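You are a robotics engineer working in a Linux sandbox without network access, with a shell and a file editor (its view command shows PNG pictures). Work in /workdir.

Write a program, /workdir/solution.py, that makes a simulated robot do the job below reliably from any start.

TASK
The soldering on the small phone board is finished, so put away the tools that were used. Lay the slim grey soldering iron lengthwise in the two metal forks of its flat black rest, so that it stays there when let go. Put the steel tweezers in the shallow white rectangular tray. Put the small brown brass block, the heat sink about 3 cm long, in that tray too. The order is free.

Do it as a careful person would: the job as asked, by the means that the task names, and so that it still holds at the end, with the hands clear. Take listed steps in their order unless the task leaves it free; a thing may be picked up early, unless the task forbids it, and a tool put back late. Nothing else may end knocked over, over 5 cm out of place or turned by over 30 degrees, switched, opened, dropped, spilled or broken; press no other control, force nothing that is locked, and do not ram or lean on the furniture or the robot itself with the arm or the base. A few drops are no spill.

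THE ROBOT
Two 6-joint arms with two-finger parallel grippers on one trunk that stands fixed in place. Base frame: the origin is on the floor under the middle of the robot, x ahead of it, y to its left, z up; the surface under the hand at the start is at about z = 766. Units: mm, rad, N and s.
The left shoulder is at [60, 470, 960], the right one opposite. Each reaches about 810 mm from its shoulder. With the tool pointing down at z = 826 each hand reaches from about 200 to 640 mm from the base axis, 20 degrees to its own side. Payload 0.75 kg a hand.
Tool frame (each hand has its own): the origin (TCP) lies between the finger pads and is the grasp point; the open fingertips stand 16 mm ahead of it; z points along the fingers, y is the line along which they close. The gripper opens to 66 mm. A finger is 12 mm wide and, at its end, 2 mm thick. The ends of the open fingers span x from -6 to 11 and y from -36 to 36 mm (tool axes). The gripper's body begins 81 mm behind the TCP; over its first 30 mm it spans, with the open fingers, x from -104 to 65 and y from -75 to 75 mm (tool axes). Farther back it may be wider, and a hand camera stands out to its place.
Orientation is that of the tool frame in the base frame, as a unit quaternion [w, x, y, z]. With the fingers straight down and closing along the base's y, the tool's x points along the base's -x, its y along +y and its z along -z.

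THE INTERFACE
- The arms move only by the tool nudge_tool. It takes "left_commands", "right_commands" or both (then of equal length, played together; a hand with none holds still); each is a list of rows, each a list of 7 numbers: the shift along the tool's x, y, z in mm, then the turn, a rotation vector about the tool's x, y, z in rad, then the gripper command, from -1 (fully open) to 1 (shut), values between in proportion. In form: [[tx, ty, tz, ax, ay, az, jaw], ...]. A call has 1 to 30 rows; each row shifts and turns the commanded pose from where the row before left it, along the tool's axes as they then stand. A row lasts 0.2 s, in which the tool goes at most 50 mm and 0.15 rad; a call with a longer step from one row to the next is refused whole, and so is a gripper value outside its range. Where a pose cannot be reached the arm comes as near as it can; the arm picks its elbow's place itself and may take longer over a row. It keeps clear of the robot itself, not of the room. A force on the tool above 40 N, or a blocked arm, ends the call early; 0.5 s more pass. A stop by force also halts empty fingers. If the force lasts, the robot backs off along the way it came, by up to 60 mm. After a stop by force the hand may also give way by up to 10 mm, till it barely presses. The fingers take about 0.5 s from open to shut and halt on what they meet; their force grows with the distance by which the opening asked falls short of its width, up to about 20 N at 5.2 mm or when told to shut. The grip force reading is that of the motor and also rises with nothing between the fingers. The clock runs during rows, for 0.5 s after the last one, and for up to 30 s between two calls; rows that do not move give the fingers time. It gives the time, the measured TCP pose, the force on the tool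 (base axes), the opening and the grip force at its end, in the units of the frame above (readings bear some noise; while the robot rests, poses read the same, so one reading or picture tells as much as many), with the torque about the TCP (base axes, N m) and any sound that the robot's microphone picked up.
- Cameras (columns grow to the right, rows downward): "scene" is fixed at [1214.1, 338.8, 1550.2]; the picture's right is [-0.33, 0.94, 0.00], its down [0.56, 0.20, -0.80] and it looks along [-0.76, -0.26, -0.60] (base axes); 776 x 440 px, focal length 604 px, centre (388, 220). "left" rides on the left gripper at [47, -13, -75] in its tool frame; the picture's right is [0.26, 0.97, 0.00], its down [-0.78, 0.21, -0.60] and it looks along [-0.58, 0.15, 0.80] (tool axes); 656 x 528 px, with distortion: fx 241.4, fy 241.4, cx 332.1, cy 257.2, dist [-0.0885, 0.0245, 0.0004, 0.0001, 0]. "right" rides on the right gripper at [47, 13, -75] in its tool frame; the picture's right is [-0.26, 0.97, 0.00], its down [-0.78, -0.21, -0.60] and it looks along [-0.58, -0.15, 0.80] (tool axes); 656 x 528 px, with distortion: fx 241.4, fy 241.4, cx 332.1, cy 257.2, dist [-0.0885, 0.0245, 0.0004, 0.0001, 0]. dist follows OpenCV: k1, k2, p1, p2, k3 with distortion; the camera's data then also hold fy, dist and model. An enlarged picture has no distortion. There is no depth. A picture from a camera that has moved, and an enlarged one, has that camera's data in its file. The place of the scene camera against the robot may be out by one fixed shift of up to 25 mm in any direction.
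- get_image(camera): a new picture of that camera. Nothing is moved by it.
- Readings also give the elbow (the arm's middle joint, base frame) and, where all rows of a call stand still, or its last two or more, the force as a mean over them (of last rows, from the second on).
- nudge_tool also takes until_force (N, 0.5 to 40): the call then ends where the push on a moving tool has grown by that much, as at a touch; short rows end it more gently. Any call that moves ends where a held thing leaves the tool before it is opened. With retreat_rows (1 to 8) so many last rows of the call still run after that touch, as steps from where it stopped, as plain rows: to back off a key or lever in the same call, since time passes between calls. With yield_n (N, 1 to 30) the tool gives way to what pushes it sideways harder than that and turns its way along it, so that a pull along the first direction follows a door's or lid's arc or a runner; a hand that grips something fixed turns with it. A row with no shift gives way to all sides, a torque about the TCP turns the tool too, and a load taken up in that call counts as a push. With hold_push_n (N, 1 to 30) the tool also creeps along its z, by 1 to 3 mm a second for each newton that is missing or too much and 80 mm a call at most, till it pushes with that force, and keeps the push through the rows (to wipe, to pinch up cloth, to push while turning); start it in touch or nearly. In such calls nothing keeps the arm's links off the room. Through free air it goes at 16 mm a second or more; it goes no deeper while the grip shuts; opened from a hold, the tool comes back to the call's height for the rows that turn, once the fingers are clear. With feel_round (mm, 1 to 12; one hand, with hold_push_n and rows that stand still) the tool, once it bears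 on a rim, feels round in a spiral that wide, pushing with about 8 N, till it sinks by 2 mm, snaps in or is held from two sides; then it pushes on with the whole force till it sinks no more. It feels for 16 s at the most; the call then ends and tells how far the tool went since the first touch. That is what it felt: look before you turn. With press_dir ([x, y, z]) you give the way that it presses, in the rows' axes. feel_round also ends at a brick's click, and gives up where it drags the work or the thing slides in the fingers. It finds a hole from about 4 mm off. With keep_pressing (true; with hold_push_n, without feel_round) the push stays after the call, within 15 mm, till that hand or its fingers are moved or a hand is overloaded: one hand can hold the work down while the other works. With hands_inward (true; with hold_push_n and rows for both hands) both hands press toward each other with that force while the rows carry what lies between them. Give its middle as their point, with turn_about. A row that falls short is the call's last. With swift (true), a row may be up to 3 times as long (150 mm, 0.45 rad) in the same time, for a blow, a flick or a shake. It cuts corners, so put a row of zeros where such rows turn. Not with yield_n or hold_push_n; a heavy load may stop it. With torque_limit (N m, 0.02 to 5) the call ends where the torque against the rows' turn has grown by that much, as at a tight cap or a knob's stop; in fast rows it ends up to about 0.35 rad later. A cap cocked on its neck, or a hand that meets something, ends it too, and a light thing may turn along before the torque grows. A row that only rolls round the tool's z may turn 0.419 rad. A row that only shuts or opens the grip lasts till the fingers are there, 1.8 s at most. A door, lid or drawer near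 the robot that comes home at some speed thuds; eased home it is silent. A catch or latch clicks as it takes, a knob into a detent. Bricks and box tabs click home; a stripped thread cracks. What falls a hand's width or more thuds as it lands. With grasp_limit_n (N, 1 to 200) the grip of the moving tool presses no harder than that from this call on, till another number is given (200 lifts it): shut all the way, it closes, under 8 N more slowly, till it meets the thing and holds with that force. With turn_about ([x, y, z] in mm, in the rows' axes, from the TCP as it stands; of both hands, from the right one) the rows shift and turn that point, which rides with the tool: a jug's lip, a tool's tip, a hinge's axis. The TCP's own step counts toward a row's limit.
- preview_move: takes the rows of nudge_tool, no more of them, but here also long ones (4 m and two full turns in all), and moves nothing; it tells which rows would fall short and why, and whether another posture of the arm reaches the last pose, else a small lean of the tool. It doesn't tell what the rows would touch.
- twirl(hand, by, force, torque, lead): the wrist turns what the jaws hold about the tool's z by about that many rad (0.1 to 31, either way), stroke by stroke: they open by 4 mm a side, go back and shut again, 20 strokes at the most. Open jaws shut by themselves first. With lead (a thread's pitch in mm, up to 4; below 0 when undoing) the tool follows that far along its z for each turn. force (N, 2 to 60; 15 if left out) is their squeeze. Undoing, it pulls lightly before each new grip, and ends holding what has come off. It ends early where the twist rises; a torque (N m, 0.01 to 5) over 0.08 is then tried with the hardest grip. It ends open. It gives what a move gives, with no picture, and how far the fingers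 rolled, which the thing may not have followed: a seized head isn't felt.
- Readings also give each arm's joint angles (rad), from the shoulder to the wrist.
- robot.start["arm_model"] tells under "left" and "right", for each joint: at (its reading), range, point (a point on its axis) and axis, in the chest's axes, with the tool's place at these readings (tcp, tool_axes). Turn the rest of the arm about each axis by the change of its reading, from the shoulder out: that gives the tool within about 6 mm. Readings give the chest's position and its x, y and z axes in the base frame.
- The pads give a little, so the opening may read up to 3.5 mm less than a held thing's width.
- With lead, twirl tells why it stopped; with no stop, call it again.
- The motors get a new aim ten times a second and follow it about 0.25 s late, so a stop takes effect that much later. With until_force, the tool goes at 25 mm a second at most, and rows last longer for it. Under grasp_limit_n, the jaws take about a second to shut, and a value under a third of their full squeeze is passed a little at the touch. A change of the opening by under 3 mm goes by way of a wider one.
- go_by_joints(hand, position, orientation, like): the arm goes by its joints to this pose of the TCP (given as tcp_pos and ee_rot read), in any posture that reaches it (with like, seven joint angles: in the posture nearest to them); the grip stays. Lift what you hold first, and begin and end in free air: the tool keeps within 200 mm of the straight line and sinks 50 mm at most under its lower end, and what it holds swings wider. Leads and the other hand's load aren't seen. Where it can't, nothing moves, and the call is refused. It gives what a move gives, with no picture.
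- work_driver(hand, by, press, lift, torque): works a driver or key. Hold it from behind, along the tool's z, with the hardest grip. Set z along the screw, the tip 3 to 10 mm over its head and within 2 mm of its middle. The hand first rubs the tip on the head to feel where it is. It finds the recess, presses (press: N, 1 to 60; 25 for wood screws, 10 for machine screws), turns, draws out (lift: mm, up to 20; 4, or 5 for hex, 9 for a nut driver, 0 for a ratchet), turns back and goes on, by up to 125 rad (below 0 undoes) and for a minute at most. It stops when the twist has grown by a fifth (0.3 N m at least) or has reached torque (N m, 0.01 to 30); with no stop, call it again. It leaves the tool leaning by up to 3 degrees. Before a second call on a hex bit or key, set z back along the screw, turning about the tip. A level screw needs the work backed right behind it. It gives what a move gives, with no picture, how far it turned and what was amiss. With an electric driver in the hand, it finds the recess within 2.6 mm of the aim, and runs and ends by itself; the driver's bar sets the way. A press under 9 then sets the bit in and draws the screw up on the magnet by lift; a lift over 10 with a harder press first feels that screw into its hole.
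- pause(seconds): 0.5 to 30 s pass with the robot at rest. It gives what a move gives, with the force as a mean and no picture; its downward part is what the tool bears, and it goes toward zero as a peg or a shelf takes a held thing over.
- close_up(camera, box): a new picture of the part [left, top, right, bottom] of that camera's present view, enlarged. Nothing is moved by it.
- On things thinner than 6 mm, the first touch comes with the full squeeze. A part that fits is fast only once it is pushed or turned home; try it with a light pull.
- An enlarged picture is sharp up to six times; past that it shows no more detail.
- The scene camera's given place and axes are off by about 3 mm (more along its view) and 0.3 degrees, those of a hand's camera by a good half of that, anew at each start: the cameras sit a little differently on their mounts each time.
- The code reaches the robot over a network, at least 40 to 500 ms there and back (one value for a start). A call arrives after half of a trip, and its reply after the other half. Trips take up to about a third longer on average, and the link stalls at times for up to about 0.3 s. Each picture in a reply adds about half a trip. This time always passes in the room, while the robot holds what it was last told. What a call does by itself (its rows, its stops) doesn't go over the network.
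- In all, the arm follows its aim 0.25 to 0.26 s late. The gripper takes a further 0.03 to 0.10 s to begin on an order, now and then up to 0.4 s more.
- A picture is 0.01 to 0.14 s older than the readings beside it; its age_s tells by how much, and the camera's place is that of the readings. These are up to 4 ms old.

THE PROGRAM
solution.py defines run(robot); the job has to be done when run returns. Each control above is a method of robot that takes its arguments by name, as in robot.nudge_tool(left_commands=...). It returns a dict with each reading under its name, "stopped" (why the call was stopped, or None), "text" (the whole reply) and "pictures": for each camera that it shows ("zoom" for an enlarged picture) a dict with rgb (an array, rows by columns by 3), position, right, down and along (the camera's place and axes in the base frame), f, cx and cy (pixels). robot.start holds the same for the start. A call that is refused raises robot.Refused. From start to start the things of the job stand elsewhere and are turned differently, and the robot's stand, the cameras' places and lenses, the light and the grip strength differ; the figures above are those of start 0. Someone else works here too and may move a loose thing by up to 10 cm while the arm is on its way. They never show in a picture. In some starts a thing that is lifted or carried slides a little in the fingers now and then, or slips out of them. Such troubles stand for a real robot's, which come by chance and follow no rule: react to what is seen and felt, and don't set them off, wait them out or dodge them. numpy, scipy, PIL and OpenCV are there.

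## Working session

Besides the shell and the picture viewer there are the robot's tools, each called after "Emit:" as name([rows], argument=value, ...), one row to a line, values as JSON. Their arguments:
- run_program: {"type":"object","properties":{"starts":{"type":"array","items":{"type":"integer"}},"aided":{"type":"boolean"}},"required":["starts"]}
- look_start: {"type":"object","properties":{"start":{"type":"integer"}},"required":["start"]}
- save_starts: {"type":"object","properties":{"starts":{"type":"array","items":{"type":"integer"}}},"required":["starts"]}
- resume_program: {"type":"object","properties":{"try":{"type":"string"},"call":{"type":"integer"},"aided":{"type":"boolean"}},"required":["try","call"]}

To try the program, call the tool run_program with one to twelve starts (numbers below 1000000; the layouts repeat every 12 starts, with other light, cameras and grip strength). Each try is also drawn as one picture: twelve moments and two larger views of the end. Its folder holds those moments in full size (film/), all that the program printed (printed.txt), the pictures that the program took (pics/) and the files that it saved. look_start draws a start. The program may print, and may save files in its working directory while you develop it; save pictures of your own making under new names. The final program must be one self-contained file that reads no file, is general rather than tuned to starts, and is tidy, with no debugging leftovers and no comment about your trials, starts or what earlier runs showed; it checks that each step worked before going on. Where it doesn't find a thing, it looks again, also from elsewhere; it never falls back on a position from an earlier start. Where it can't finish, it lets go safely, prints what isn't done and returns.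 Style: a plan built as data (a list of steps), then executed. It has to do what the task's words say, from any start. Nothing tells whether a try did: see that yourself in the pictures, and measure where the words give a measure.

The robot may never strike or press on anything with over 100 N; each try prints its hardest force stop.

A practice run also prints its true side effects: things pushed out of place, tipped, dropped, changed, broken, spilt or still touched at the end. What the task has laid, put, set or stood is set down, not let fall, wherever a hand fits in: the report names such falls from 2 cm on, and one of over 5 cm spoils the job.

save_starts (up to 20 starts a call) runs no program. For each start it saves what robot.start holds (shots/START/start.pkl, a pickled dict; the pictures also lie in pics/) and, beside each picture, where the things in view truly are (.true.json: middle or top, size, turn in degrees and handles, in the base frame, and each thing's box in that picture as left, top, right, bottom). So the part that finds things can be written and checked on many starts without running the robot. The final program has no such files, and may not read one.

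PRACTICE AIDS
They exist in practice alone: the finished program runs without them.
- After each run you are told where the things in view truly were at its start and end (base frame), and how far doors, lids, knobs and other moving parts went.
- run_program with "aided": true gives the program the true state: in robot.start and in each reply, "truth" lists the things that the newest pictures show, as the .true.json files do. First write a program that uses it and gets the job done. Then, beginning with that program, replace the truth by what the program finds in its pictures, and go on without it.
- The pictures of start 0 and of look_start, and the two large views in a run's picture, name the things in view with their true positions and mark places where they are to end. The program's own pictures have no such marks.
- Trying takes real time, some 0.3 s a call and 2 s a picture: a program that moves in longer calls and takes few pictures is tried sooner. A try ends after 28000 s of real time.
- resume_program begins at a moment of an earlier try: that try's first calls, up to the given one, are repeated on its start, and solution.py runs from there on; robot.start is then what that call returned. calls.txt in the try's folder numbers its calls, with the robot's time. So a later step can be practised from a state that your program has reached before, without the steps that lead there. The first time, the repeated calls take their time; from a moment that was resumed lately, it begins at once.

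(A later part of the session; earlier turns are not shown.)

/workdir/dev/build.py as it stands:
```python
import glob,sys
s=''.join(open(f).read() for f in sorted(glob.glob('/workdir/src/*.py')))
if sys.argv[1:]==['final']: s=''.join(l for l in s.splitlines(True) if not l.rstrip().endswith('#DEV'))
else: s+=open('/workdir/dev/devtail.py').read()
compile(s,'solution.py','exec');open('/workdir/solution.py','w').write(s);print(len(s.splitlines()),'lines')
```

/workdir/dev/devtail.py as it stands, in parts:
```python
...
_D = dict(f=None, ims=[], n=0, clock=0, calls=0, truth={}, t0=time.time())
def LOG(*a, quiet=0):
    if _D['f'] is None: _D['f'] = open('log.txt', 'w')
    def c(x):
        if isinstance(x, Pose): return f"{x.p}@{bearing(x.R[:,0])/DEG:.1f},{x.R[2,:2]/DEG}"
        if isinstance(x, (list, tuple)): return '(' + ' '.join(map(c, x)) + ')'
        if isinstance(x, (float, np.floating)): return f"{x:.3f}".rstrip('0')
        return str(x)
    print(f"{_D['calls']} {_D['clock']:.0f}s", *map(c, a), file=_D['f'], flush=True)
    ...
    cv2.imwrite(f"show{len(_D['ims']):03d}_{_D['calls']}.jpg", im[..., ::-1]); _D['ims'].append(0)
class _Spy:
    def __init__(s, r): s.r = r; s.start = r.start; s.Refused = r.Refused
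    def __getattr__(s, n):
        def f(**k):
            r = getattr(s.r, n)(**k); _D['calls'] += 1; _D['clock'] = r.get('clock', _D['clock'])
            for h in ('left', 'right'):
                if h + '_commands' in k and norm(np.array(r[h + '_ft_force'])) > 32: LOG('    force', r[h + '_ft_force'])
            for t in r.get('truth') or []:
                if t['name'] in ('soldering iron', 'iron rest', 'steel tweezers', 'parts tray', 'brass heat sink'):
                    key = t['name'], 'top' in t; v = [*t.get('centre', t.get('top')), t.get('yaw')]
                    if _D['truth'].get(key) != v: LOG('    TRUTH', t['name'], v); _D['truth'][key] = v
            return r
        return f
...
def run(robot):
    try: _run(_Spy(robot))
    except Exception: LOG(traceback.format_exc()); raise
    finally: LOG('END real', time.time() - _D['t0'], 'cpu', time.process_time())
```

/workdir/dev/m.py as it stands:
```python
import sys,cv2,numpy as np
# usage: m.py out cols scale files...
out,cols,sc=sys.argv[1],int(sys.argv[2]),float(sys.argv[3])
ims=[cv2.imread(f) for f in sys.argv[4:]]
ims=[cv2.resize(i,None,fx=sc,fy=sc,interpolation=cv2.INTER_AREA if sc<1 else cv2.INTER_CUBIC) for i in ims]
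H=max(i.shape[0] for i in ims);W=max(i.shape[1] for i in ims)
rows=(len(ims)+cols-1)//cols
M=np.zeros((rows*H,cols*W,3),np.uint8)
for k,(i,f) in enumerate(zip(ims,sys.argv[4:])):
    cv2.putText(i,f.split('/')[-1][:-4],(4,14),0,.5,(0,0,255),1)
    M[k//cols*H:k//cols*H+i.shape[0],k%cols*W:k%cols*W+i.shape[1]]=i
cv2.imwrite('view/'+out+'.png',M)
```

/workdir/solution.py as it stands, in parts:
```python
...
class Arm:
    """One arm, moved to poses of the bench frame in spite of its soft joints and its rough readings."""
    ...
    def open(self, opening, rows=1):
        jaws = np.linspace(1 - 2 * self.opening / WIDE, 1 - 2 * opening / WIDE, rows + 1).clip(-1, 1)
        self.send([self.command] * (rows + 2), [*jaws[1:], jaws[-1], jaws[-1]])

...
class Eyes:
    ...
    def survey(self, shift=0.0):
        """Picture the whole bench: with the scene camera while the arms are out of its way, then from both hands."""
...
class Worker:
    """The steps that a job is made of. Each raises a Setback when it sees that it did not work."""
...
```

View /workdir/view/out.png

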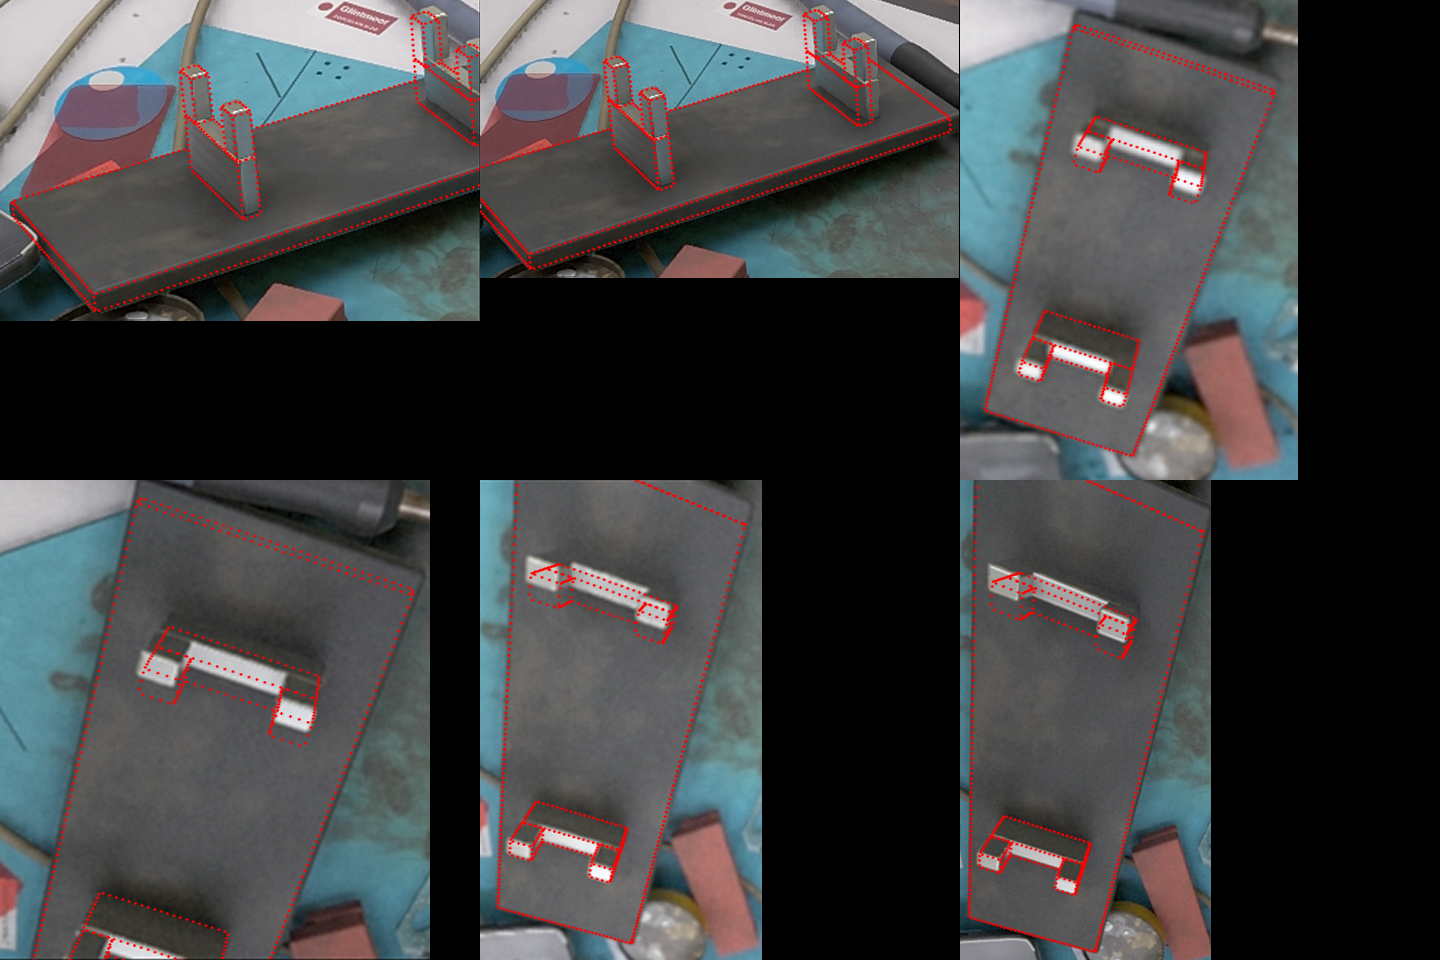

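```bash
cd /workdir && for s in 5 6 11; do echo == $s; grep -v "stroke\|locate\|survey\|STEP\|mount" runs/007_start$s/log.txt | grep -v "TRUTH soldering\|TRUTH steel\|TRUTH brass" | cut -c1-150 | sed 's/  */ /g' | grep -v "inspect\|confirm sold\|TRUTH iron\|770\. "; done
```

```text
== 5
1 2s TRUTH parts tray (460. 220. 774. -90.)
23 36s detect tray (0.59 0.58 0.51 0.5 0.48 0.45 0.44 0.44 0.42 0.41) (0.7 0.72 0.29 0.23) (0.77 [451.73 218.66 770.3 ]@89.7,[-1.71 2.97])
23 36s scale 1.003
23 36s detect iron rest (0.58 0.49 0.44 0.44 0.42 0.41 0.4 0.39 0.39 0.38) (0.55 0.33 0.55 0.22) (0.557 [448.13 -67.64 786.11]@-32.9,[2.78 3.46])
23 36s detect soldering iron (0.72 0.65 0.55 0.48 0.44 0.44 0.37 0.34 0.34 0.33) (0.71 0.71 0.47 0.49) (0.708 [352.25 -42.11 776.17]@65.3,[ 2.97 -0.04
23 36s detect tray (0.77 0.63 0.54 0.54 0.53 0.53 0.48 0.48 0.47 0.43) (0.72 0.72 0.42 0.29) (0.767 [451.64 218.39 770.12]@89.7,[-1.6 2.66])
23 36s detect tweezers (0.75 0.72 0.7 0.67 0.66 0.66 0.66 0.65 0.65 0.65) (0.39 0.72 0.72 0.56) (0.723 [396.04 149.43 774.61]@-98.2,[-0.71 2.9 ])
23 36s detect heat sink (0.94 0.94 0.9 0.75 0.49 0.48 0.48 0.47 0.47 0.44) (0.73 0.73 0.73 0.73) (0.732 [511.78 125.06 773.62]@-40.3,[-0.31 3.32])
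23 36s grasp right ((-47 0 0) [0. 1. 0.] 13.2 5. 1.175) 1.781 [334.15 -81.49 784.74] yaw 65 z [ 0. -0. -1.] span 484 q [ 0.94 0.9 1.29 0.02 0.94 
38 89s at grasp [-0.34 0.17 0.7 0. -0. 0. ]
39 92s closed 12.
44 99s berth 0.61 [-29. 0. 23.1] 0. [385.46 -31.29 817.65] yaw -32 z [ 0.12 0.16 -0.98] span 519 q [0.91 0.94 1.08 0.03 0.9 1.44]
49 115s confirm iron rest 0.46 [-0.64 -0.26 -0.83 -0.49 0.68 -0. ] [447.49 -67.9 785.28]
52 119s confirm iron rest 0.5 [-0.7 -0.02 -1.2 0.28 0.27 -0.6 ] [446.79 -67.92 784.08]
56 126s confirm iron rest 0.53 [-0.31 -0.35 -0.33 0.29 -0.08 -0.07] [446.47 -68.27 783.75]
58 131s at berth [-0.69 0.38 0.55 0. 0. -0. ]
62 138s confirm iron rest 0.5 [ 0.19 -0.06 0.23 0.01 -0.15 0.08] [446.66 -68.33 783.97]
62 138s check True [-31.69 2.5 21.91]@4.7,[0.62 7.93]
62 138s grasp left ((9 0 0) [0. 1. 0.] 11. 3. 0.6) 8.63 [394.09 135.89 787.55] yaw -98 z [ 0.01 0.09 -1. ] span 485 q [-0.8 0.89 1.29 0.07 0.98
71 161s confirm tweezers 0.74 [ 0.31 -0.52 0.58 -0.41 0.2 0.32] [396.35 148.9 775.19]
76 168s confirm tweezers 0.72 [0.22 0.12 0.02 0.01 0.01 0.26] [396.57 149.03 775.21]
81 174s confirm tweezers 0.76 [-0.29 -0.08 -0.38 0.12 0.05 -0.19] [396.28 148.94 774.84]
84 181s at grasp [ 0.18 0.07 1.36 0. -0. -0. ]
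85 184s closed 1.4
89 189s berth 7.869 [ 2.43 -4.38 7. ] 149.982 [450.3 209.23 790.91] yaw -120 z [-0.04 0.07 -1. ] span 488 q [-0.59 0.89 1.27 0.03 1.02 1.43]
93 196s confirm tray 0.74 [-0.43 3. -1.49 -0.35 -0.37 0.13] [451.2 221.39 768.62]
99 205s confirm tray 0.72 [-0.89 0.49 -1.43 -0.2 0.29 0.13] [450.32 221.88 767.2 ]
102 209s confirm tray 0.75 [ 0.04 0.06 -0.53 -0.21 -0.55 0.05] [450.35 221.94 766.67]
105 216s at berth [ 1.63 -0.26 1.35 -0. -0.01 0. ]
109 222s confirm tray 0.72 [ 0.36 -0.38 1.09 -0.08 0.43 -0.11] [450.72 221.56 767.76]
109 222s confirm tweezers 0.62 [-0.3 -0.54 1.03 0.46 -0.87 2.45] [456.3 223.85 775.79]
109 222s check True [ 1.96 -5.23 8.35]@152.5,[-1.23 1.3 ]
109 222s grasp left ((0 0 0) [0. 1. 0.] 17.5 3. 0.) 4.439 [512.83 124.17 787.85] yaw -40 z [ 0.13 -0.11 -0.98] span 540 q [-0.64 1.06 0.94 -0.02 0.
116 237s confirm heat sink 0.02 [ 0.95 0.51 -0.08 0.03 0.04 -0.91] [512.73 125.57 773.54]
116 237s SETBACK the heat sink is not where it was
140 275s confirm iron rest 0.54 [ 1.41 0.37 2.3 -0.07 -0.69 0.39] [448.07 -67.96 786.27]
140 275s confirm tray 0.72 [ 0.22 -3.1 0.99 1.28 0.28 -0.68] [450.94 218.46 768.75]
140 275s confirm tweezers 0.69 [-1.55 -3.21 -0.34 0.1 -0.84 0.07] [454.75 220.64 775.45]
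140 275s detect heat sink (0.96 0.93 0.89 0.76 0.49 0.49 0.48 0.46 0.46 0.44) (0.77 0.77 0.77 0.77) (0.772 [483.11 111.87 773.67]@-38.3,[-0.66 3.32])
140 275s grasp left ((0 0 0) [0. 1. 0.] 17.5 3. 0.) 5.013 [484.18 111.02 787.9 ] yaw -38 z [ 0.14 -0.11 -0.98] span 524 q [-0.7 1.01 1.05 -0. 0.
146 296s confirm heat sink 0.66 [ 0.1 0.19 -0.12 -0.08 0.03 -0.11] [483.21 112.06 773.55]
152 304s confirm heat sink 0.69 [ 0.48 0.18 0.06 -0.09 -0.1 0.68] [483.68 112.24 773.61]
158 313s confirm heat sink 0.64 [-0.08 0.08 0.05 -0.05 -0.02 -0.5 ] [483.6 112.32 773.66]
161 320s at grasp [ 2.6 -1.41 2.35 -0.01 -0.01 0. ]
162 323s closed 15.6
166 328s berth 3.137 [31.8 14.15 6.5 ] -107.665 [442.38 250.29 791.89] yaw -17 z [ 0.12 -0.13 -0.98] span 408 q [-0.49 0.69 1.66 -0.12 0.58 -0.16
170 337s confirm tray 0.71 [-0.53 0.03 -0.93 -0.58 0.11 0.33] [450.41 218.48 767.82]
176 347s confirm tray 0.73 [-0.56 0.04 -1.02 -0.15 0.12 -0.02] [449.85 218.52 766.8 ]
182 362s confirm tray 0.81 [ 0.82 0.28 0.64 0.13 -0.14 -0.07] [450.66 218.81 767.43]
183 367s TRUTH parts tray (461. 220. 774. -90.)
184 369s TRUTH parts tray (462. 220. 774. -90.)
185 372s at berth [ 1.48 -1.15 5.35 -0. -0.01 0. ]
186 374s TRUTH parts tray (463. 219. 774. -91.)
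187 378s TRUTH parts tray (464. 220. 774. -92.)
189 378s confirm tray 0.77 [ 2.44 -0.61 -1.44 0.39 0.39 -1.21] [453.1 218.2 765.99]
189 378s confirm heat sink 0.64 [ 2.12 0.1 -0.14 -0.14 -0.18 -3.48] [440.75 249.9 778.86]
189 378s check False [30.99 14.05 12.85]@-109.7,[ 1.11 -0.31]
189 378s SETBACK it does not lie well in the tray
215 418s confirm iron rest 0.54 [-0.08 -0.03 -0.1 0. -0.01 0. ] [447.99 -67.99 786.17]
215 418s confirm tray 0.75 [ 1.44 -0.37 1.7 -0.43 -0.29 -0.2 ] [454.54 217.83 767.69]
215 418s confirm tweezers 0.7 [ 4.02 0.25 -0.3 -0.14 -0.24 -1.84] [458.77 220.88 775.14]
215 418s confirm heat sink 0.76 [ 1.11 -0.52 -4.33 0.59 -0.04 0.27] [441.87 249.38 774.53]
215 418s END real 693.221 cpu 82.908
== 6
10 12s TRUTH parts tray (510. 220. 774. -90.)
23 29s detect tray (0.76 0.61 0.48 0.46 0.45 0.45 0.45 0.45 0.43 0.41) (0.77 0.77 0.27 0.3) (0.769 [507.54 214.86 769.54]@-90.0,[1.07 1.27])
23 29s scale 1.016
23 29s detect iron rest (0.62 0.51 0.48 0.46 0.45 0.44 0.42 0.42 0.39 0.38) (0.66 0.34 0.56 0.42) (0.663 [508.88 -63.03 785.92]@-27.3,[5.45 4.04])
23 29s detect soldering iron (0.74 0.58 0.56 0.54 0.46 0.45 0.42 0.4 0.39 0.37) (0.75 0.75 0.46 0.75) (0.748 [414.3 -43.99 776.04]@67.0,[4.29 0. ])
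23 29s detect tray (0.75 0.72 0.67 0.6 0.58 0.53 0.47 0.47 0.46 0.45) (0.86 0.86 0.47 0.86) (0.863 [507.43 212.31 768.11]@-90.0,[1.97 0.06])
23 29s detect tweezers (0.73 0.7 0.69 0.69 0.69 0.68 0.67 0.67 0.67 0.67) (0.34 0.28 0.83 0.21) (0.835 [453.94 140.19 773.97]@-97.4,[-0.4 1.41])
23 29s detect heat sink (0.89 0.85 0.83 0.66 0.53 0.52 0.51 0.51 0.51 0.49) (0.66 0.66 0.66 0.22) (0.665 [671.42 119.88 773.7 ]@-145.2,[-2.83 -4.73])
23 29s grasp right ((-47 0 0) [0. 1. 0.] 13.2 5. 1.175) 2.638 [397.38 -83.81 783.52] yaw 67 z [ 0. -0. -1.] span 521 q [ 0.84 1. 1.07 0.04 1.09 
41 86s at grasp [-1.39 -1.51 -1.41 -0.01 0. 0. ]
42 88s closed 12.
46 92s berth 1.439 [-29. 0. 23.1] 0. [438.21 -31.53 809.91] yaw -25 z [ 0.16 0.3 -0.94] span 521 q [0.81 0.97 1.07 0.17 0.78 1.21]
51 109s confirm iron rest 0.65 [-0.17 -0.1 -0.21 -0.02 0.61 -0.48] [508.71 -63.13 785.7 ]
57 117s confirm iron rest 0.6 [ 0.07 -0.01 -0.23 0.18 -0.04 0.07] [508.78 -63.15 785.48]
62 124s confirm iron rest 0.64 [-0.19 -0.15 -0.07 -0.16 0.16 -0.15] [508.59 -63.3 785.4 ]
65 130s at berth [-0.64 -0.43 0.16 -0. 0. -0. ]
69 136s confirm iron rest 0.63 [ 0.09 0.22 0.44 -0.11 -0.19 0.16] [508.67 -63.08 785.84]
69 136s check True [-30.42 0.46 23.15]@6.7,[-0.11 15.69]
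69 136s grasp left ((0 0 0) [0. 1. 0.] 11. 3. 0.) 8.179 [453.47 136.62 786.97] yaw -97 z [ 0. -0. -1.] span 514 q [-0.7 0.97 1.11 0.03 1.06 0.98
78 159s confirm tweezers 0.74 [ 0.05 0.56 -0.2 -0.07 0.02 0.09] [453.99 140.75 773.78]
84 167s confirm tweezers 0.73 [-0.09 0.2 -0.29 0.01 0.04 -0.15] [453.9 140.96 773.48]
88 171s confirm tweezers 0.76 [0.1 0.5 0.31 0.19 0.04 0. ] [453.99 141.46 773.79]
91 177s at grasp [-0.47 0.03 -0. 0. 0. -0. ]
92 180s closed 1.3
96 185s berth 8.923 [-3.06 4.29 7. ] -30.368 [510.02 212.38 787.7 ] yaw -119 z [-0.02 -0.01 -1. ] span 520 q [-0.51 0.99 1.08 0.01 1.09 1.56]
100 193s confirm tray 0.75 [ 0.06 -0.23 0.04 -0.22 0.04 0. ] [507.49 212.08 768.15]
104 198s confirm tray 0.74 [ 0.07 0.14 0.4 -0.12 -0.12 0.04] [507.55 212.21 768.56]
109 205s confirm tray 0.74 [-0.22 0.02 -0.1 -0.03 0.32 -0.07] [507.34 212.24 768.46]
110 207s at berth [-0.33 0.2 -0.46 0. -0. -0. ]
114 214s confirm tray 0.81 [ 0.17 0.03 -0.03 0.08 -0. 0.08] [507.51 212.27 768.43]
114 214s confirm tweezers 0.64 [ 0.39 -0.58 0.47 0.12 0.05 2.38] [511.71 215.2 775.32]
114 214s check True [-2.65 4.19 7.02]@-28.2,[-0.23 0.06]
114 214s grasp left ((0 0 0) [1. 0. 0.] 24.5 3. 0.) 29.755 [668.6 123.03 788.68] yaw -48 z [ 0.38 -0.43 -0.82] span 593 q [-0.46 1.38 0.41 -0.28 0
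117 226s force (33.3 -15.1 -2.2)
122 231s confirm heat sink 0.16 [-0.39 0.18 -0.09 -0.02 0.25 -2.69] [671.02 120.07 773.61]
122 231s SETBACK the heat sink is not where it was
146 264s confirm iron rest 0.61 [-0.08 0.11 0.02 0.16 -0.28 0.23] [508.59 -62.97 785.86]
146 264s confirm tray 0.8 [-0.02 0.02 -0.52 0.39 -0.58 -0.03] [507.48 212.28 767.91]
146 264s confirm tweezers 0.68 [-0.82 -1.73 -0.86 0.54 -0.11 0.04] [510.89 213.47 774.46]
146 264s detect heat sink (0.93 0.9 0.81 0.61 0.56 0.56 0.54 0.53 0.52 0.51) (0.66 0.56 0.66 0.26) (0.658 [616.57 136.75 774.16]@-177.0,[-0.73 -2.27])
146 264s grasp left ((0 0 0) [0. 1. 0.] 17.5 3. 0.) 13.556 [613.44 136.58 789.27] yaw 3 z [ 0.5 0.03 -0.87] span 565 q [-0.64 1.2 0.74 0.48 0.8
151 282s confirm heat sink 0.65 [-0.01 0.23 0.55 0.09 0.06 0.93] [616.55 136.98 774.71]
157 290s confirm heat sink 0.66 [ 0.2 0.22 -0.64 0.07 0.08 -0.73] [616.75 137.2 774.07]
163 298s confirm heat sink 0.65 [ 0.13 -0.06 -0.11 0.05 0.12 -0.65] [616.89 137.13 773.96]
166 304s at grasp [ 0.22 0.6 -0.39 0. -0. 0. ]
167 306s closed 16.4
173 315s berth 9.155 [-32.39 -10.97 6.5 ] -77.779 [492.99 245.09 787.85] yaw 11 z [ 0.54 0.06 -0.84] span 400 q [-0.62 0.75 1.7 1.04 0.43 -1.7
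178 326s confirm tray 0.76 [-0. 0.02 0.02 0.12 -0.2 0.06] [507.48 212.31 767.93]
182 332s confirm tray 0.76 [ 0.08 -0.03 0.12 -0.15 -0.13 0.01] [507.56 212.27 768.05]
187 339s confirm tray 0.79 [-0.09 -0.22 -0.54 -0.27 0.2 0.01] [507.47 212.05 767.52]
189 344s at berth [-0.68 -0.41 0.65 -0. 0. -0. ]
190 347s TRUTH parts tray (509. 225. 774. -91.)
191 350s TRUTH parts tray (508. 225. 774. -91.)
193 350s confirm tray 0.76 [-1.62 5.27 0.34 0.23 0.14 -1.27] [505.86 217.32 767.85]
193 350s confirm heat sink 0.66 [-1.25 1.04 -0. -0.04 -0.08 -2.46] [494.45 245.27 773.33]
193 350s check True [-27.51 -11.93 6.5 ]@-79.1,[0.05 0.3 ]
197 358s confirm iron rest 0.66 [ 0.1 -0.28 -0.15 -0.03 0.33 -0.32] [508.69 -63.25 785.71]
197 358s check True [-30.5 -0.37 22.08]@7.3,[ 0.51 15.6 ]
198 358s confirm tray 0.83 [ 0. 0.03 0.04 0. 0.25 -0.06] [505.86 217.35 767.89]
198 358s confirm tweezers 0.83 [-2. 1.43 0.2 -0.17 0.16 0.42] [508.89 214.9 774.66]
198 358s check False [2.61 3.1 6.68]@-26.4,[-0.13 -0.24]
198 358s SETBACK it does not lie well in the tray
218 382s confirm iron rest 0.61 [-0.1 0.28 0.16 0.06 -0.34 0.34] [508.59 -62.97 785.87]
218 382s confirm tray 0.78 [ 0.03 0.15 0.02 0.33 -0.49 0.03] [505.89 217.5 767.91]
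218 382s confirm tweezers 0.69 [-0.04 0.06 -0.44 -0.07 -0.09 0.04] [508.85 214.96 774.22]
218 382s confirm heat sink 0.67 [-0.11 0.34 0.1 -0.22 -0.44 0.03] [494.33 245.61 773.43]
218 382s grasp left ((9 0 0) [0. 1. 0.] 11. 3. 0.6) 12.498 [506.85 211.14 787.51] yaw 62 z [-0.04 -0.08 -1. ] span 516 q [-0.49 0.98 1.1 -0.06 1.
223 399s confirm tweezers 0.63 [ 0.13 0.86 0.31 0.02 -0.01 0.03] [508.99 215.82 774.53]
229 407s confirm tweezers 0.68 [ 0.24 0.64 0.13 0.07 -0.06 0.01] [509.23 216.46 774.65]
233 411s confirm tweezers 0.7 [ 0.44 0.45 0.06 0.09 -0.06 0.03] [509.67 216.91 774.72]
236 417s at grasp [ 0.2 -0.31 -0.88 -0. -0. 0. ]
237 424s closed 1.6
241 429s berth 8.979 [-2.67 5.27 7. ] -29.32 [508.68 215.92 788.24] yaw 60 z [-0.06 -0.12 -0.99] span 515 q [-0.46 0.97 1.11 -0.11 1.07 -1.47]
245 434s confirm tray 0.85 [-0.05 -0.08 0.13 -0.05 0.01 -0.02] [505.84 217.42 768.04]
248 439s confirm tray 0.84 [-0.1 0.1 0.17 0. 0.04 0.09] [505.73 217.51 768.22]
253 445s confirm tray 0.84 [-0.09 0.39 0.29 -0.05 0.02 0.09] [505.64 217.9 768.51]
254 448s at berth [ 0.34 -0.52 -0.23 0.01 -0. 0. ]
258 455s confirm tray 0.85 [-0.23 -0.1 -0.3 -0.02 0.05 0.2 ] [505.41 217.8 768.21]
258 455s confirm tweezers 0.47 [ 0.06 -0.39 0.08 -0. 0.01 0.03] [511.29 219.78 775.33]
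258 455s check True [-1.84 5.91 7.13]@-29.4,[-0.36 -0.03]
263 466s confirm iron rest 0.66 [ 0.13 -0.24 -0.1 -0.06 0.35 -0.35] [508.71 -63.21 785.76]
263 466s check True [-30.5 -0.39 22.08]@7.4,[ 0.57 15.6 ]
264 466s confirm tray 0.82 [ 0.29 -0.07 0.09 -0.1 0.34 -0.14] [505.7 217.74 768.3 ]
264 466s confirm tweezers 0.8 [ 1.06 1.43 -0.8 0.4 -0.27 -0.02] [512.34 221.21 774.53]
264 466s check True [-3.38 6.61 6.32]@-29.3,[-1.11 0.25]
265 466s confirm tray 0.82 [-0.02 0.02 -0.05 -0.04 0.22 -0. ] [505.67 217.76 768.25]
265 466s confirm heat sink 0.68 [-0.11 -0.02 -0.16 -0.26 -0.12 0.28] [494.22 245.59 773.27]
265 466s check True [-27.45 -11.93 5.9 ]@-79.0,[-0.86 1.04]
265 466s END real 756.288 cpu 99.888
== 11
10 16s TRUTH parts tray (510. 270. 774. -90.)
23 38s detect tray (0.73 0.48 0.47 0.47 0.47 0.46 0.46 0.45 0.44 0.43) (0.71 0.26 0.28 0.27) (0.742 [494.43 269.38 768.85]@90.2,[-1.86 1.65])
23 38s scale 1.022
23 38s detect iron rest (0.54 0.48 0.43 0.42 0.42 0.41 0.39 0.38 0.37 0.37) (0.66 0.28 0.3 0.26) (0.676 [492.77 -13.95 785.63]@-30.3,[3.01 7.17])
23 38s detect soldering iron (0.71 0.7 0.63 0.62 0.54 0.46 0.42 0.42 0.41 0.4) (0.78 0.78 0.78 0.39) (0.779 [395. 10.39 776.13]@64.9,[3.66 0.07])
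23 38s detect tray (0.71 0.71 0.64 0.57 0.52 0.48 0.45 0.45 0.44 0.44) (0.81 0.81 0.58 0.25) (0.807 [492.45 266.08 767.56]@90.0,[-1.71 0.07])
23 38s detect tweezers (0.82 0.78 0.77 0.73 0.72 0.71 0.69 0.68 0.68 0.68) (0.28 0.33 0.33 0.69) (0.747 [439.29 194.21 774.44]@-97.3,[-0.06 2.21])
23 38s detect heat sink (0.98 0.87 0.8 0.77 0.74 0.64 0.61 0.6 0.59 0.57) (0.74 0.74 0.74 0.22) (0.74 [582.27 173.87 773.4 ]@158.9,[ 0.94 -1.63])
23 38s grasp right ((-47 0 0) [0. 1. 0.] 13.2 5. 1.175) 4.78 [375.67 -30.84 785.36] yaw 65 z [ 0.07 0.16 -0.98] span 517 q [ 0.95 0.99 1.1 -0. 
40 98s at grasp [ 0.4 -0.16 1.42 -0. 0. 0. ]
41 101s closed 11.8
45 106s berth 3.227 [-29. 0. 23.1] 0. [423.81 16.24 816.93] yaw -29 z [ 0.36 0.31 -0.88] span 525 q [ 0.98 0.99 1.04 -0.26 0.57 1.64]
51 126s confirm iron rest 0.54 [-0.28 0.05 0.18 0.02 -0.07 0.05] [492.49 -13.9 785.81]
55 132s confirm iron rest 0.56 [-0.08 0.03 0.23 0.01 -0.2 0.08] [492.42 -13.87 786.03]
60 140s confirm iron rest 0.59 [ 0.04 0.04 -0.18 0.01 -0.17 -0.01] [492.46 -13.83 785.85]
61 144s at berth [ 0.49 -0.44 0.34 -0. -0.01 0. ]
65 151s confirm iron rest 0.57 [-0.08 0.93 0.42 -2.97 -0.33 -0.19] [492.38 -12.9 786.27]
65 151s check True [-29.87 -0.22 23.74]@7.8,[-0.12 22.04]
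65 151s grasp left ((0 0 0) [0. 1. 0.] 11. 3. 0.) 8.224 [438.84 190.63 787.44] yaw -97 z [ 0. 0. -1.] span 485 q [-0.63 0.89 1.29 0.08 0.98 1.12
72 172s confirm tweezers 0.77 [ 0.18 0.35 0.24 0.04 -0.04 0.05] [439.48 194.56 774.68]
76 178s confirm tweezers 0.74 [-0.18 0.1 -0.13 0.12 0.02 -0.08] [439.3 194.66 774.55]
82 187s confirm tweezers 0.77 [ 0.08 -0.02 0.16 0.11 0.04 0.01] [439.37 194.64 774.71]
85 194s at grasp [ 0.03 -0.46 -0.64 0. 0. 0. ]
86 197s closed 1.5
90 203s berth 8.178 [ 2.42 -4.23 7. ] 150.382 [495.05 265.1 787.83] yaw -119 z [-0.04 -0.02 -1. ] span 505 q [-0.43 0.94 1.17 0.03 1.07 1.73]
94 212s confirm tray 0.71 [ 0.14 -0.07 0.47 0.02 0.32 0.06] [492.59 266.01 768.03]
100 222s confirm tray 0.75 [-0.95 0.37 -1.35 0.03 0.11 -0.09] [491.64 266.38 766.69]
105 230s confirm tray 0.78 [-0.13 0.1 -0.22 0.03 0.06 0.04] [491.51 266.48 766.46]
108 237s at berth [ 0.09 -1.01 1.84 -0. 0. 0. ]
112 244s confirm tray 0.8 [ 1.28 -0.48 1.55 -0.19 -0.3 -0.03] [492.79 266. 768.01]
112 244s confirm tweezers 0.6 [-0.26 -0.73 0.17 -0.41 -1. 1.25] [495.63 267.36 775.35]
112 244s check True [ 1.12 -2.81 7.39]@151.8,[0.06 0.8 ]
112 244s grasp left ((0 0 0) [0. 1. 0.] 17.5 3. 0.) 7.698 [581.44 174.19 788.34] yaw -21 z [ 0.32 -0.12 -0.94] span 549 q [-0.54 1.11 0.87 0.15 0.
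119 261s confirm heat sink 0.72 [ 0.19 -0.02 0.31 -0.01 -0.05 0.1 ] [582.47 173.85 773.72]
123 267s confirm heat sink 0.73 [-0.05 0.04 -0.09 0.01 -0.04 -0.04] [582.42 173.89 773.63]
129 276s confirm heat sink 0.68 [-0.02 0.03 0.05 -0.01 0.02 -0.05] [582.4 173.92 773.68]
132 283s at grasp [-0.52 0.45 0.18 -0. -0. 0. ]
133 286s closed 16.3
136 289s berth 5.103 [32.24 13.86 6.5 ] 110.1 [477.49 298.54 787.79] yaw 18 z [ 0.33 0.06 -0.94] span 414 q [-0.48 0.73 1.64 0.49 0.55 -1.08]
141 302s confirm tray 0.77 [-0.03 -0.08 -0.02 -0.19 -0.23 0.06] [492.76 265.92 767.99]
147 312s confirm tray 0.76 [ 0.17 -0.01 0.14 0.04 -0.01 -0.04] [492.93 265.91 768.14]
152 320s confirm tray 0.74 [-0.01 0.03 -0. 0.04 0.1 0.03] [492.92 265.94 768.14]
154 326s at berth [ 0.01 0.27 0.86 -0. 0. 0. ]
158 333s confirm tray 0.78 [-0.04 0.01 -0.02 0.05 -0.08 -0.06] [492.88 265.95 768.12]
158 333s confirm heat sink 0.64 [ 0.13 -0.01 -0.69 0.12 -0.25 -1.51] [479.19 298.63 773.74]
158 333s check True [32.48 13.7 6.68]@108.7,[0.02 0.09]
162 343s confirm iron rest 0.6 [-0.45 -0.13 -0.57 -0.57 0.31 -0.02] [491.93 -13.03 785.69]
162 343s check True [-29.39 0.15 24.26]@7.9,[-0.22 22.64]
163 343s confirm tray 0.79 [-0.09 0.01 -0.12 0.01 0.01 -0.02] [492.79 265.96 767.99]
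163 343s confirm tweezers 0.73 [ 0.42 -0.24 0.48 -0.4 -0.92 0.09] [496.05 267.12 775.83]
163 343s check True [ 0.9 -3.25 7.88]@151.9,[0.03 1.59]
164 343s confirm tray 0.79 [-0.08 0.03 -0.09 0.01 0.01 -0. ] [492.72 265.99 767.9 ]
164 343s confirm heat sink 0.63 [-0.41 0.05 -0.58 -0.21 -0.18 0. ] [478.78 298.68 773.15]
164 343s check True [32.49 13.95 6.3 ]@108.7,[-0.1 0.37]
164 343s END real 581.859 cpu 72.072
```

```bash
cd /workdir && sed -n '40,43p;64,67p;90,93p;109,112p;165,168p;186,192p;235,238p' runs/007_start6/calls.txt | tr '\n' ';'; echo; grep -n "^18[0-9] \|^19[0-3] " runs/007_start6/log.txt | cut -c1-170; ls runs/007_start6/ | grep "show.*_1[89]"; python3 dev/m.py out 2 1 runs/007_start6/show*_187.jpg runs/007_start6/show*_193.jpg runs/007_start5/show*_182.jpg runs/007_start5/show*_189.jpg
```

```text
40 83.8 s nudge_tool;41 85.5 s nudge_tool;42 88.1 s nudge_tool;43 90.7 s nudge_tool;64 128.3 s nudge_tool;65 130.4 s nudge_tool;66 133.2 s nudge_tool;67 136.5 s nudge_tool;90 175.1 s nudge_tool;91 176.7 s nudge_tool;92 180.3 s nudge_tool;93 182.9 s nudge_tool;109 205.0 s close_up;110 207.2 s nudge_tool;111 210.9 s nudge_tool;112 214.1 s nudge_tool;165 302.1 s nudge_tool;166 303.7 s nudge_tool;167 306.5 s nudge_tool;168 309.1 s nudge_tool;186 338.7 s get_image;187 339.2 s close_up;188 341.8 s nudge_tool;189 343.6 s nudge_tool;190 346.8 s nudge_tool;191 350.2 s nudge_tool;192 350.3 s get_image;235 415.3 s nudge_tool;236 416.9 s nudge_tool;237 424.3 s nudge_tool;238 426.9 s nudge_tool;
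269:180 332s     TRUTH brass heat sink (499. 253. 787. -178.)
270:180 332s   stroke left 3 [ 1 -1  1  1  1  0] [ 0.5  1.1 -1.6  0.1 -2.7  0.1] miss [ 0.51 -0.6  -0.09]
271:181 332s   locate left [494.2 247.8 802.9] None
272:182 332s     TRUTH brass heat sink (498. 254. 787. -178.)
273:182 332s inspect heat sink (0.66 0.54 0.37 0.65 0.65 0.59) [ 0.07  0.06 -0.01  0.02 -0.05  0.19] [495.78 245.54 787.37] opening 16.4
274:182 332s confirm tray 0.76 [ 0.08 -0.03  0.12 -0.15 -0.13  0.01] [507.56 212.27 768.05]
275:183 335s     TRUTH brass heat sink (498. 253. 777. -179.)
276:183 335s   stroke left 6 [ 1  1  0  1 -1 -1] [  0.1   2.1  -2.3  15.9  -0.4 -20.2] miss [ 1.6  -0.37  0.4 ]
277:184 337s     TRUTH brass heat sink (498. 253. 777. -178.)
278:184 337s   stroke left 4 [ 0  1 -1  1  0 -1] [  0.1  -0.3   0.5  17.2  -0.5 -15.3] miss [1.1  0.03 0.8 ]
279:185 339s     TRUTH brass heat sink (500. 253. 778. -178.)
280:185 339s   stroke left 3 [ 0  0  0  1  0 -1] [ 0.3  0.1 -0.6 -5.1  0.1  8.2] miss [-0.1   0.03 -0.1 ]
281:186 339s   locate left [494.8 247.  792.9] None
282:187 339s     TRUTH brass heat sink (499. 253. 778. -178.)
283:187 339s inspect heat sink (0.65 0.61 0.47 0.64 0.62 0.63) [-0.13 -0.06 -0.03  0.02 -0.47  0.43] [496.69 244.76 777.55] opening 16.4
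284:187 339s confirm tray 0.79 [-0.09 -0.22 -0.54 -0.27  0.2   0.01] [507.47 212.05 767.52]
285:188 342s     TRUTH brass heat sink (497. 254. 774. -179.)
286:188 342s   stroke left 5 [ 1  1 -1 -1 -1  1] [ -1.7   5.9  -4.9  17.9  -0.9 -22.8] miss [ 1.64 -1.45 -0.66]
287:189 344s     TRUTH brass heat sink (498. 252. 774. -179.)
288:189 344s   stroke left 4 [-1  1 -1  1  0 -1] [  0.4   2.8  -0.7  10.5   0.4 -11.8] miss [ 0.64  0.35 -0.66]
289:189 344s at berth [-0.68 -0.41  0.65 -0.    0.   -0.  ]
290:189 344s STEP let_go heat sink
291:190 347s     TRUTH steel tweezers (517. 224. 775. 152.)
292:190 347s     TRUTH parts tray (509. 225. 770. -93.)
293:190 347s     TRUTH brass heat sink (497. 253. 774. 177.)
294:190 347s     TRUTH parts tray (509. 225. 774. -91.)
295:191 350s     TRUTH parts tray (508. 225. 770. -93.)
296:191 350s     TRUTH brass heat sink (497. 253. 774. 178.)
297:191 350s     TRUTH parts tray (508. 225. 774. -91.)
298:191 350s   stroke left 12 [ 0 -1 -1 -1  1  1] [-0.   4.  -2.7 -1.2  6.   1. ] miss [ 0.08  0.87 -1.26]
299:191 350s STEP check heat sink
300:192 350s   locate left [495.3 246.2 831. ] ([ 0.73 -2.8  -0.49  0.68 -0.28  0.69] [1.96 2.65 2.51])
301:193 350s confirm tray 0.76 [-1.62  5.27  0.34  0.23  0.14 -1.27] [505.86 217.32 767.85]
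302:193 350s confirm heat sink 0.66 [-1.25  1.04 -0.   -0.04 -0.08 -2.46] [494.45 245.27 773.33]
303:193 350s check True [-27.51 -11.93   6.5 ]@-79.1,[0.05 0.3 ]
304:193 350s STEP review soldering iron
show041_182.jpg
show042_182.jpg
show043_187.jpg
show044_187.jpg
show045_193.jpg
show046_193.jpg
show047_197.jpg
show048_197.jpg
show049_198.jpg
show050_198.jpg
```

View /workdir/view/out.png

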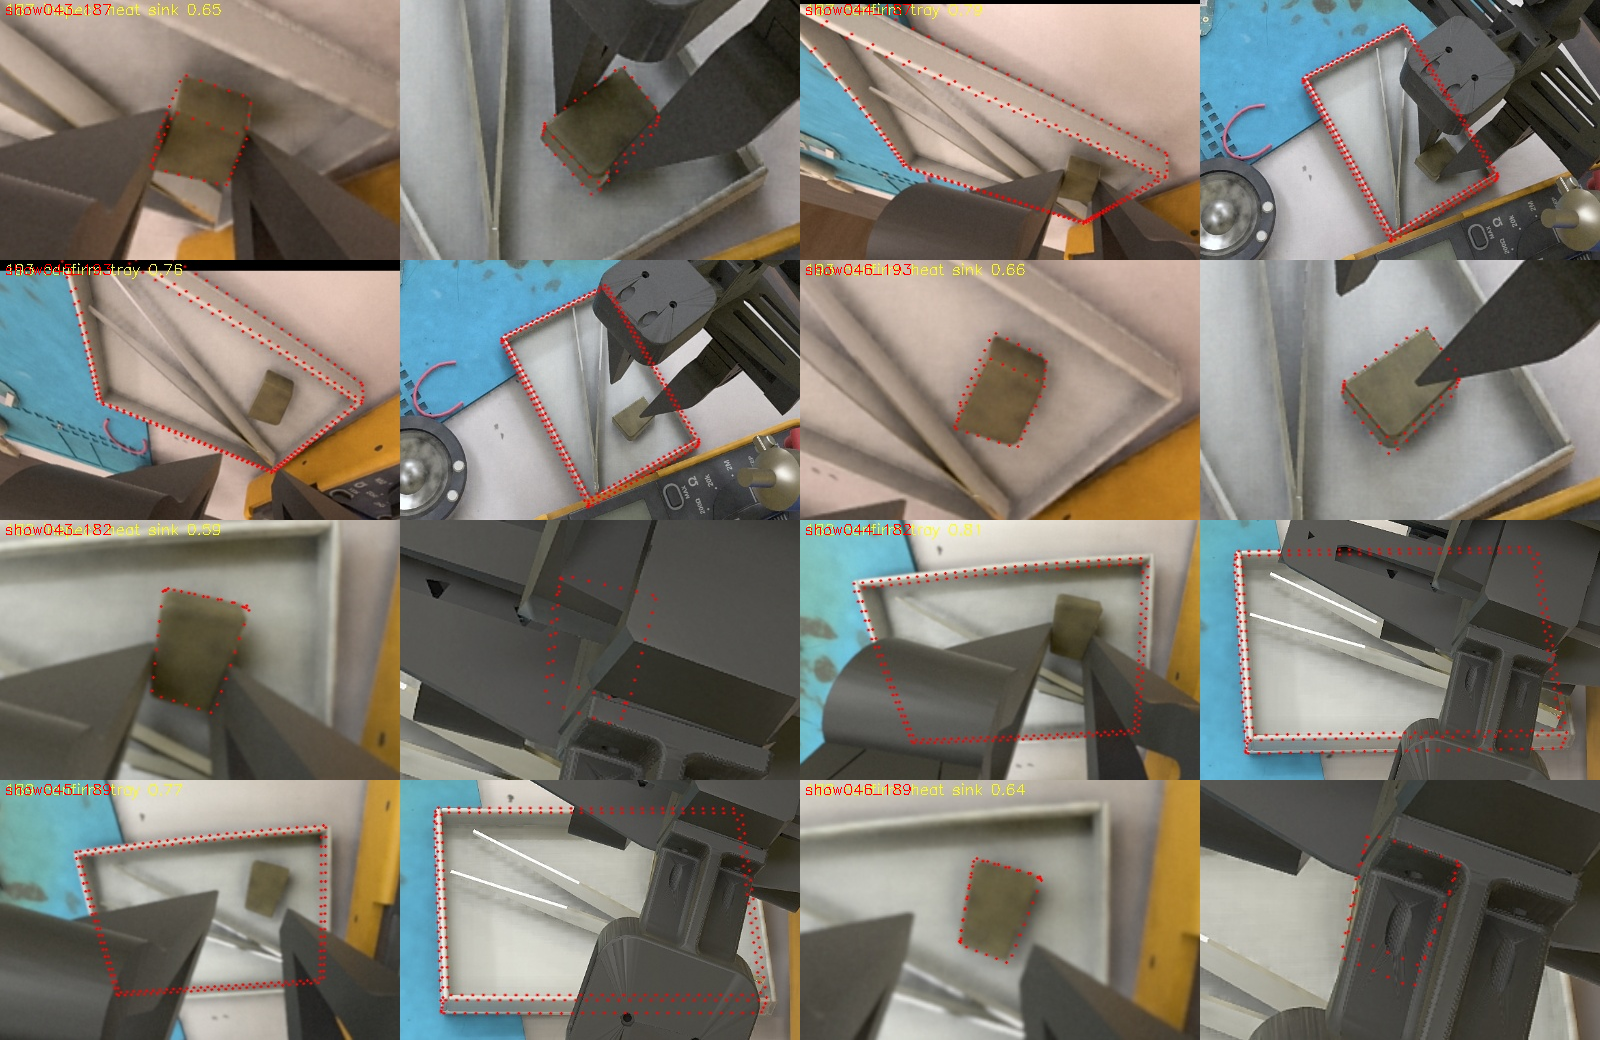

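```bash
cd /workdir && df -h . | tail -1 && python3 - <<'E'
def sub(f,a,b):
    s=open(f).read(); assert s.count(a)==1,(f,a,s.count(a)); open(f,'w').write(s.replace(a,b))
sub('dev/devtail.py',"""            for h in ('left', 'right'):
""","""            if _D['calls'] < 32: _D.setdefault('rec', [('start', {}, _slim(s.start))]).append((n, k, _slim(r)))
            for h in ('left', 'right'):
""")
sub('dev/devtail.py',"""class _Spy:""","""def _slim(r):
    r = dict(r); r['pictures'] = {c: {**p, 'rgb': cv2.imencode('.png', np.ascontiguousarray(p['rgb'], np.uint8))[1]} for c, p in (r.get('pictures') or {}).items()}
    return r
class _Spy:""")
sub('dev/devtail.py',"""    finally: LOG(""","""    finally: pickle.dump(_D['rec'], open('rec.pkl', 'wb')); LOG(""")
E
python3 dev/build.py && cat >> solution.py <<'E'

class _Stop(Exception): pass
def _cal(self, views): raise _Stop()
Arm.calibrate = _cal
def _run(robot):
    w = Worker(robot)
    try: w.eyes.survey()
    except _Stop: pass
E
```

```text
/dev/vda        252G  4.6G   77G   6% /
1408 lines
```

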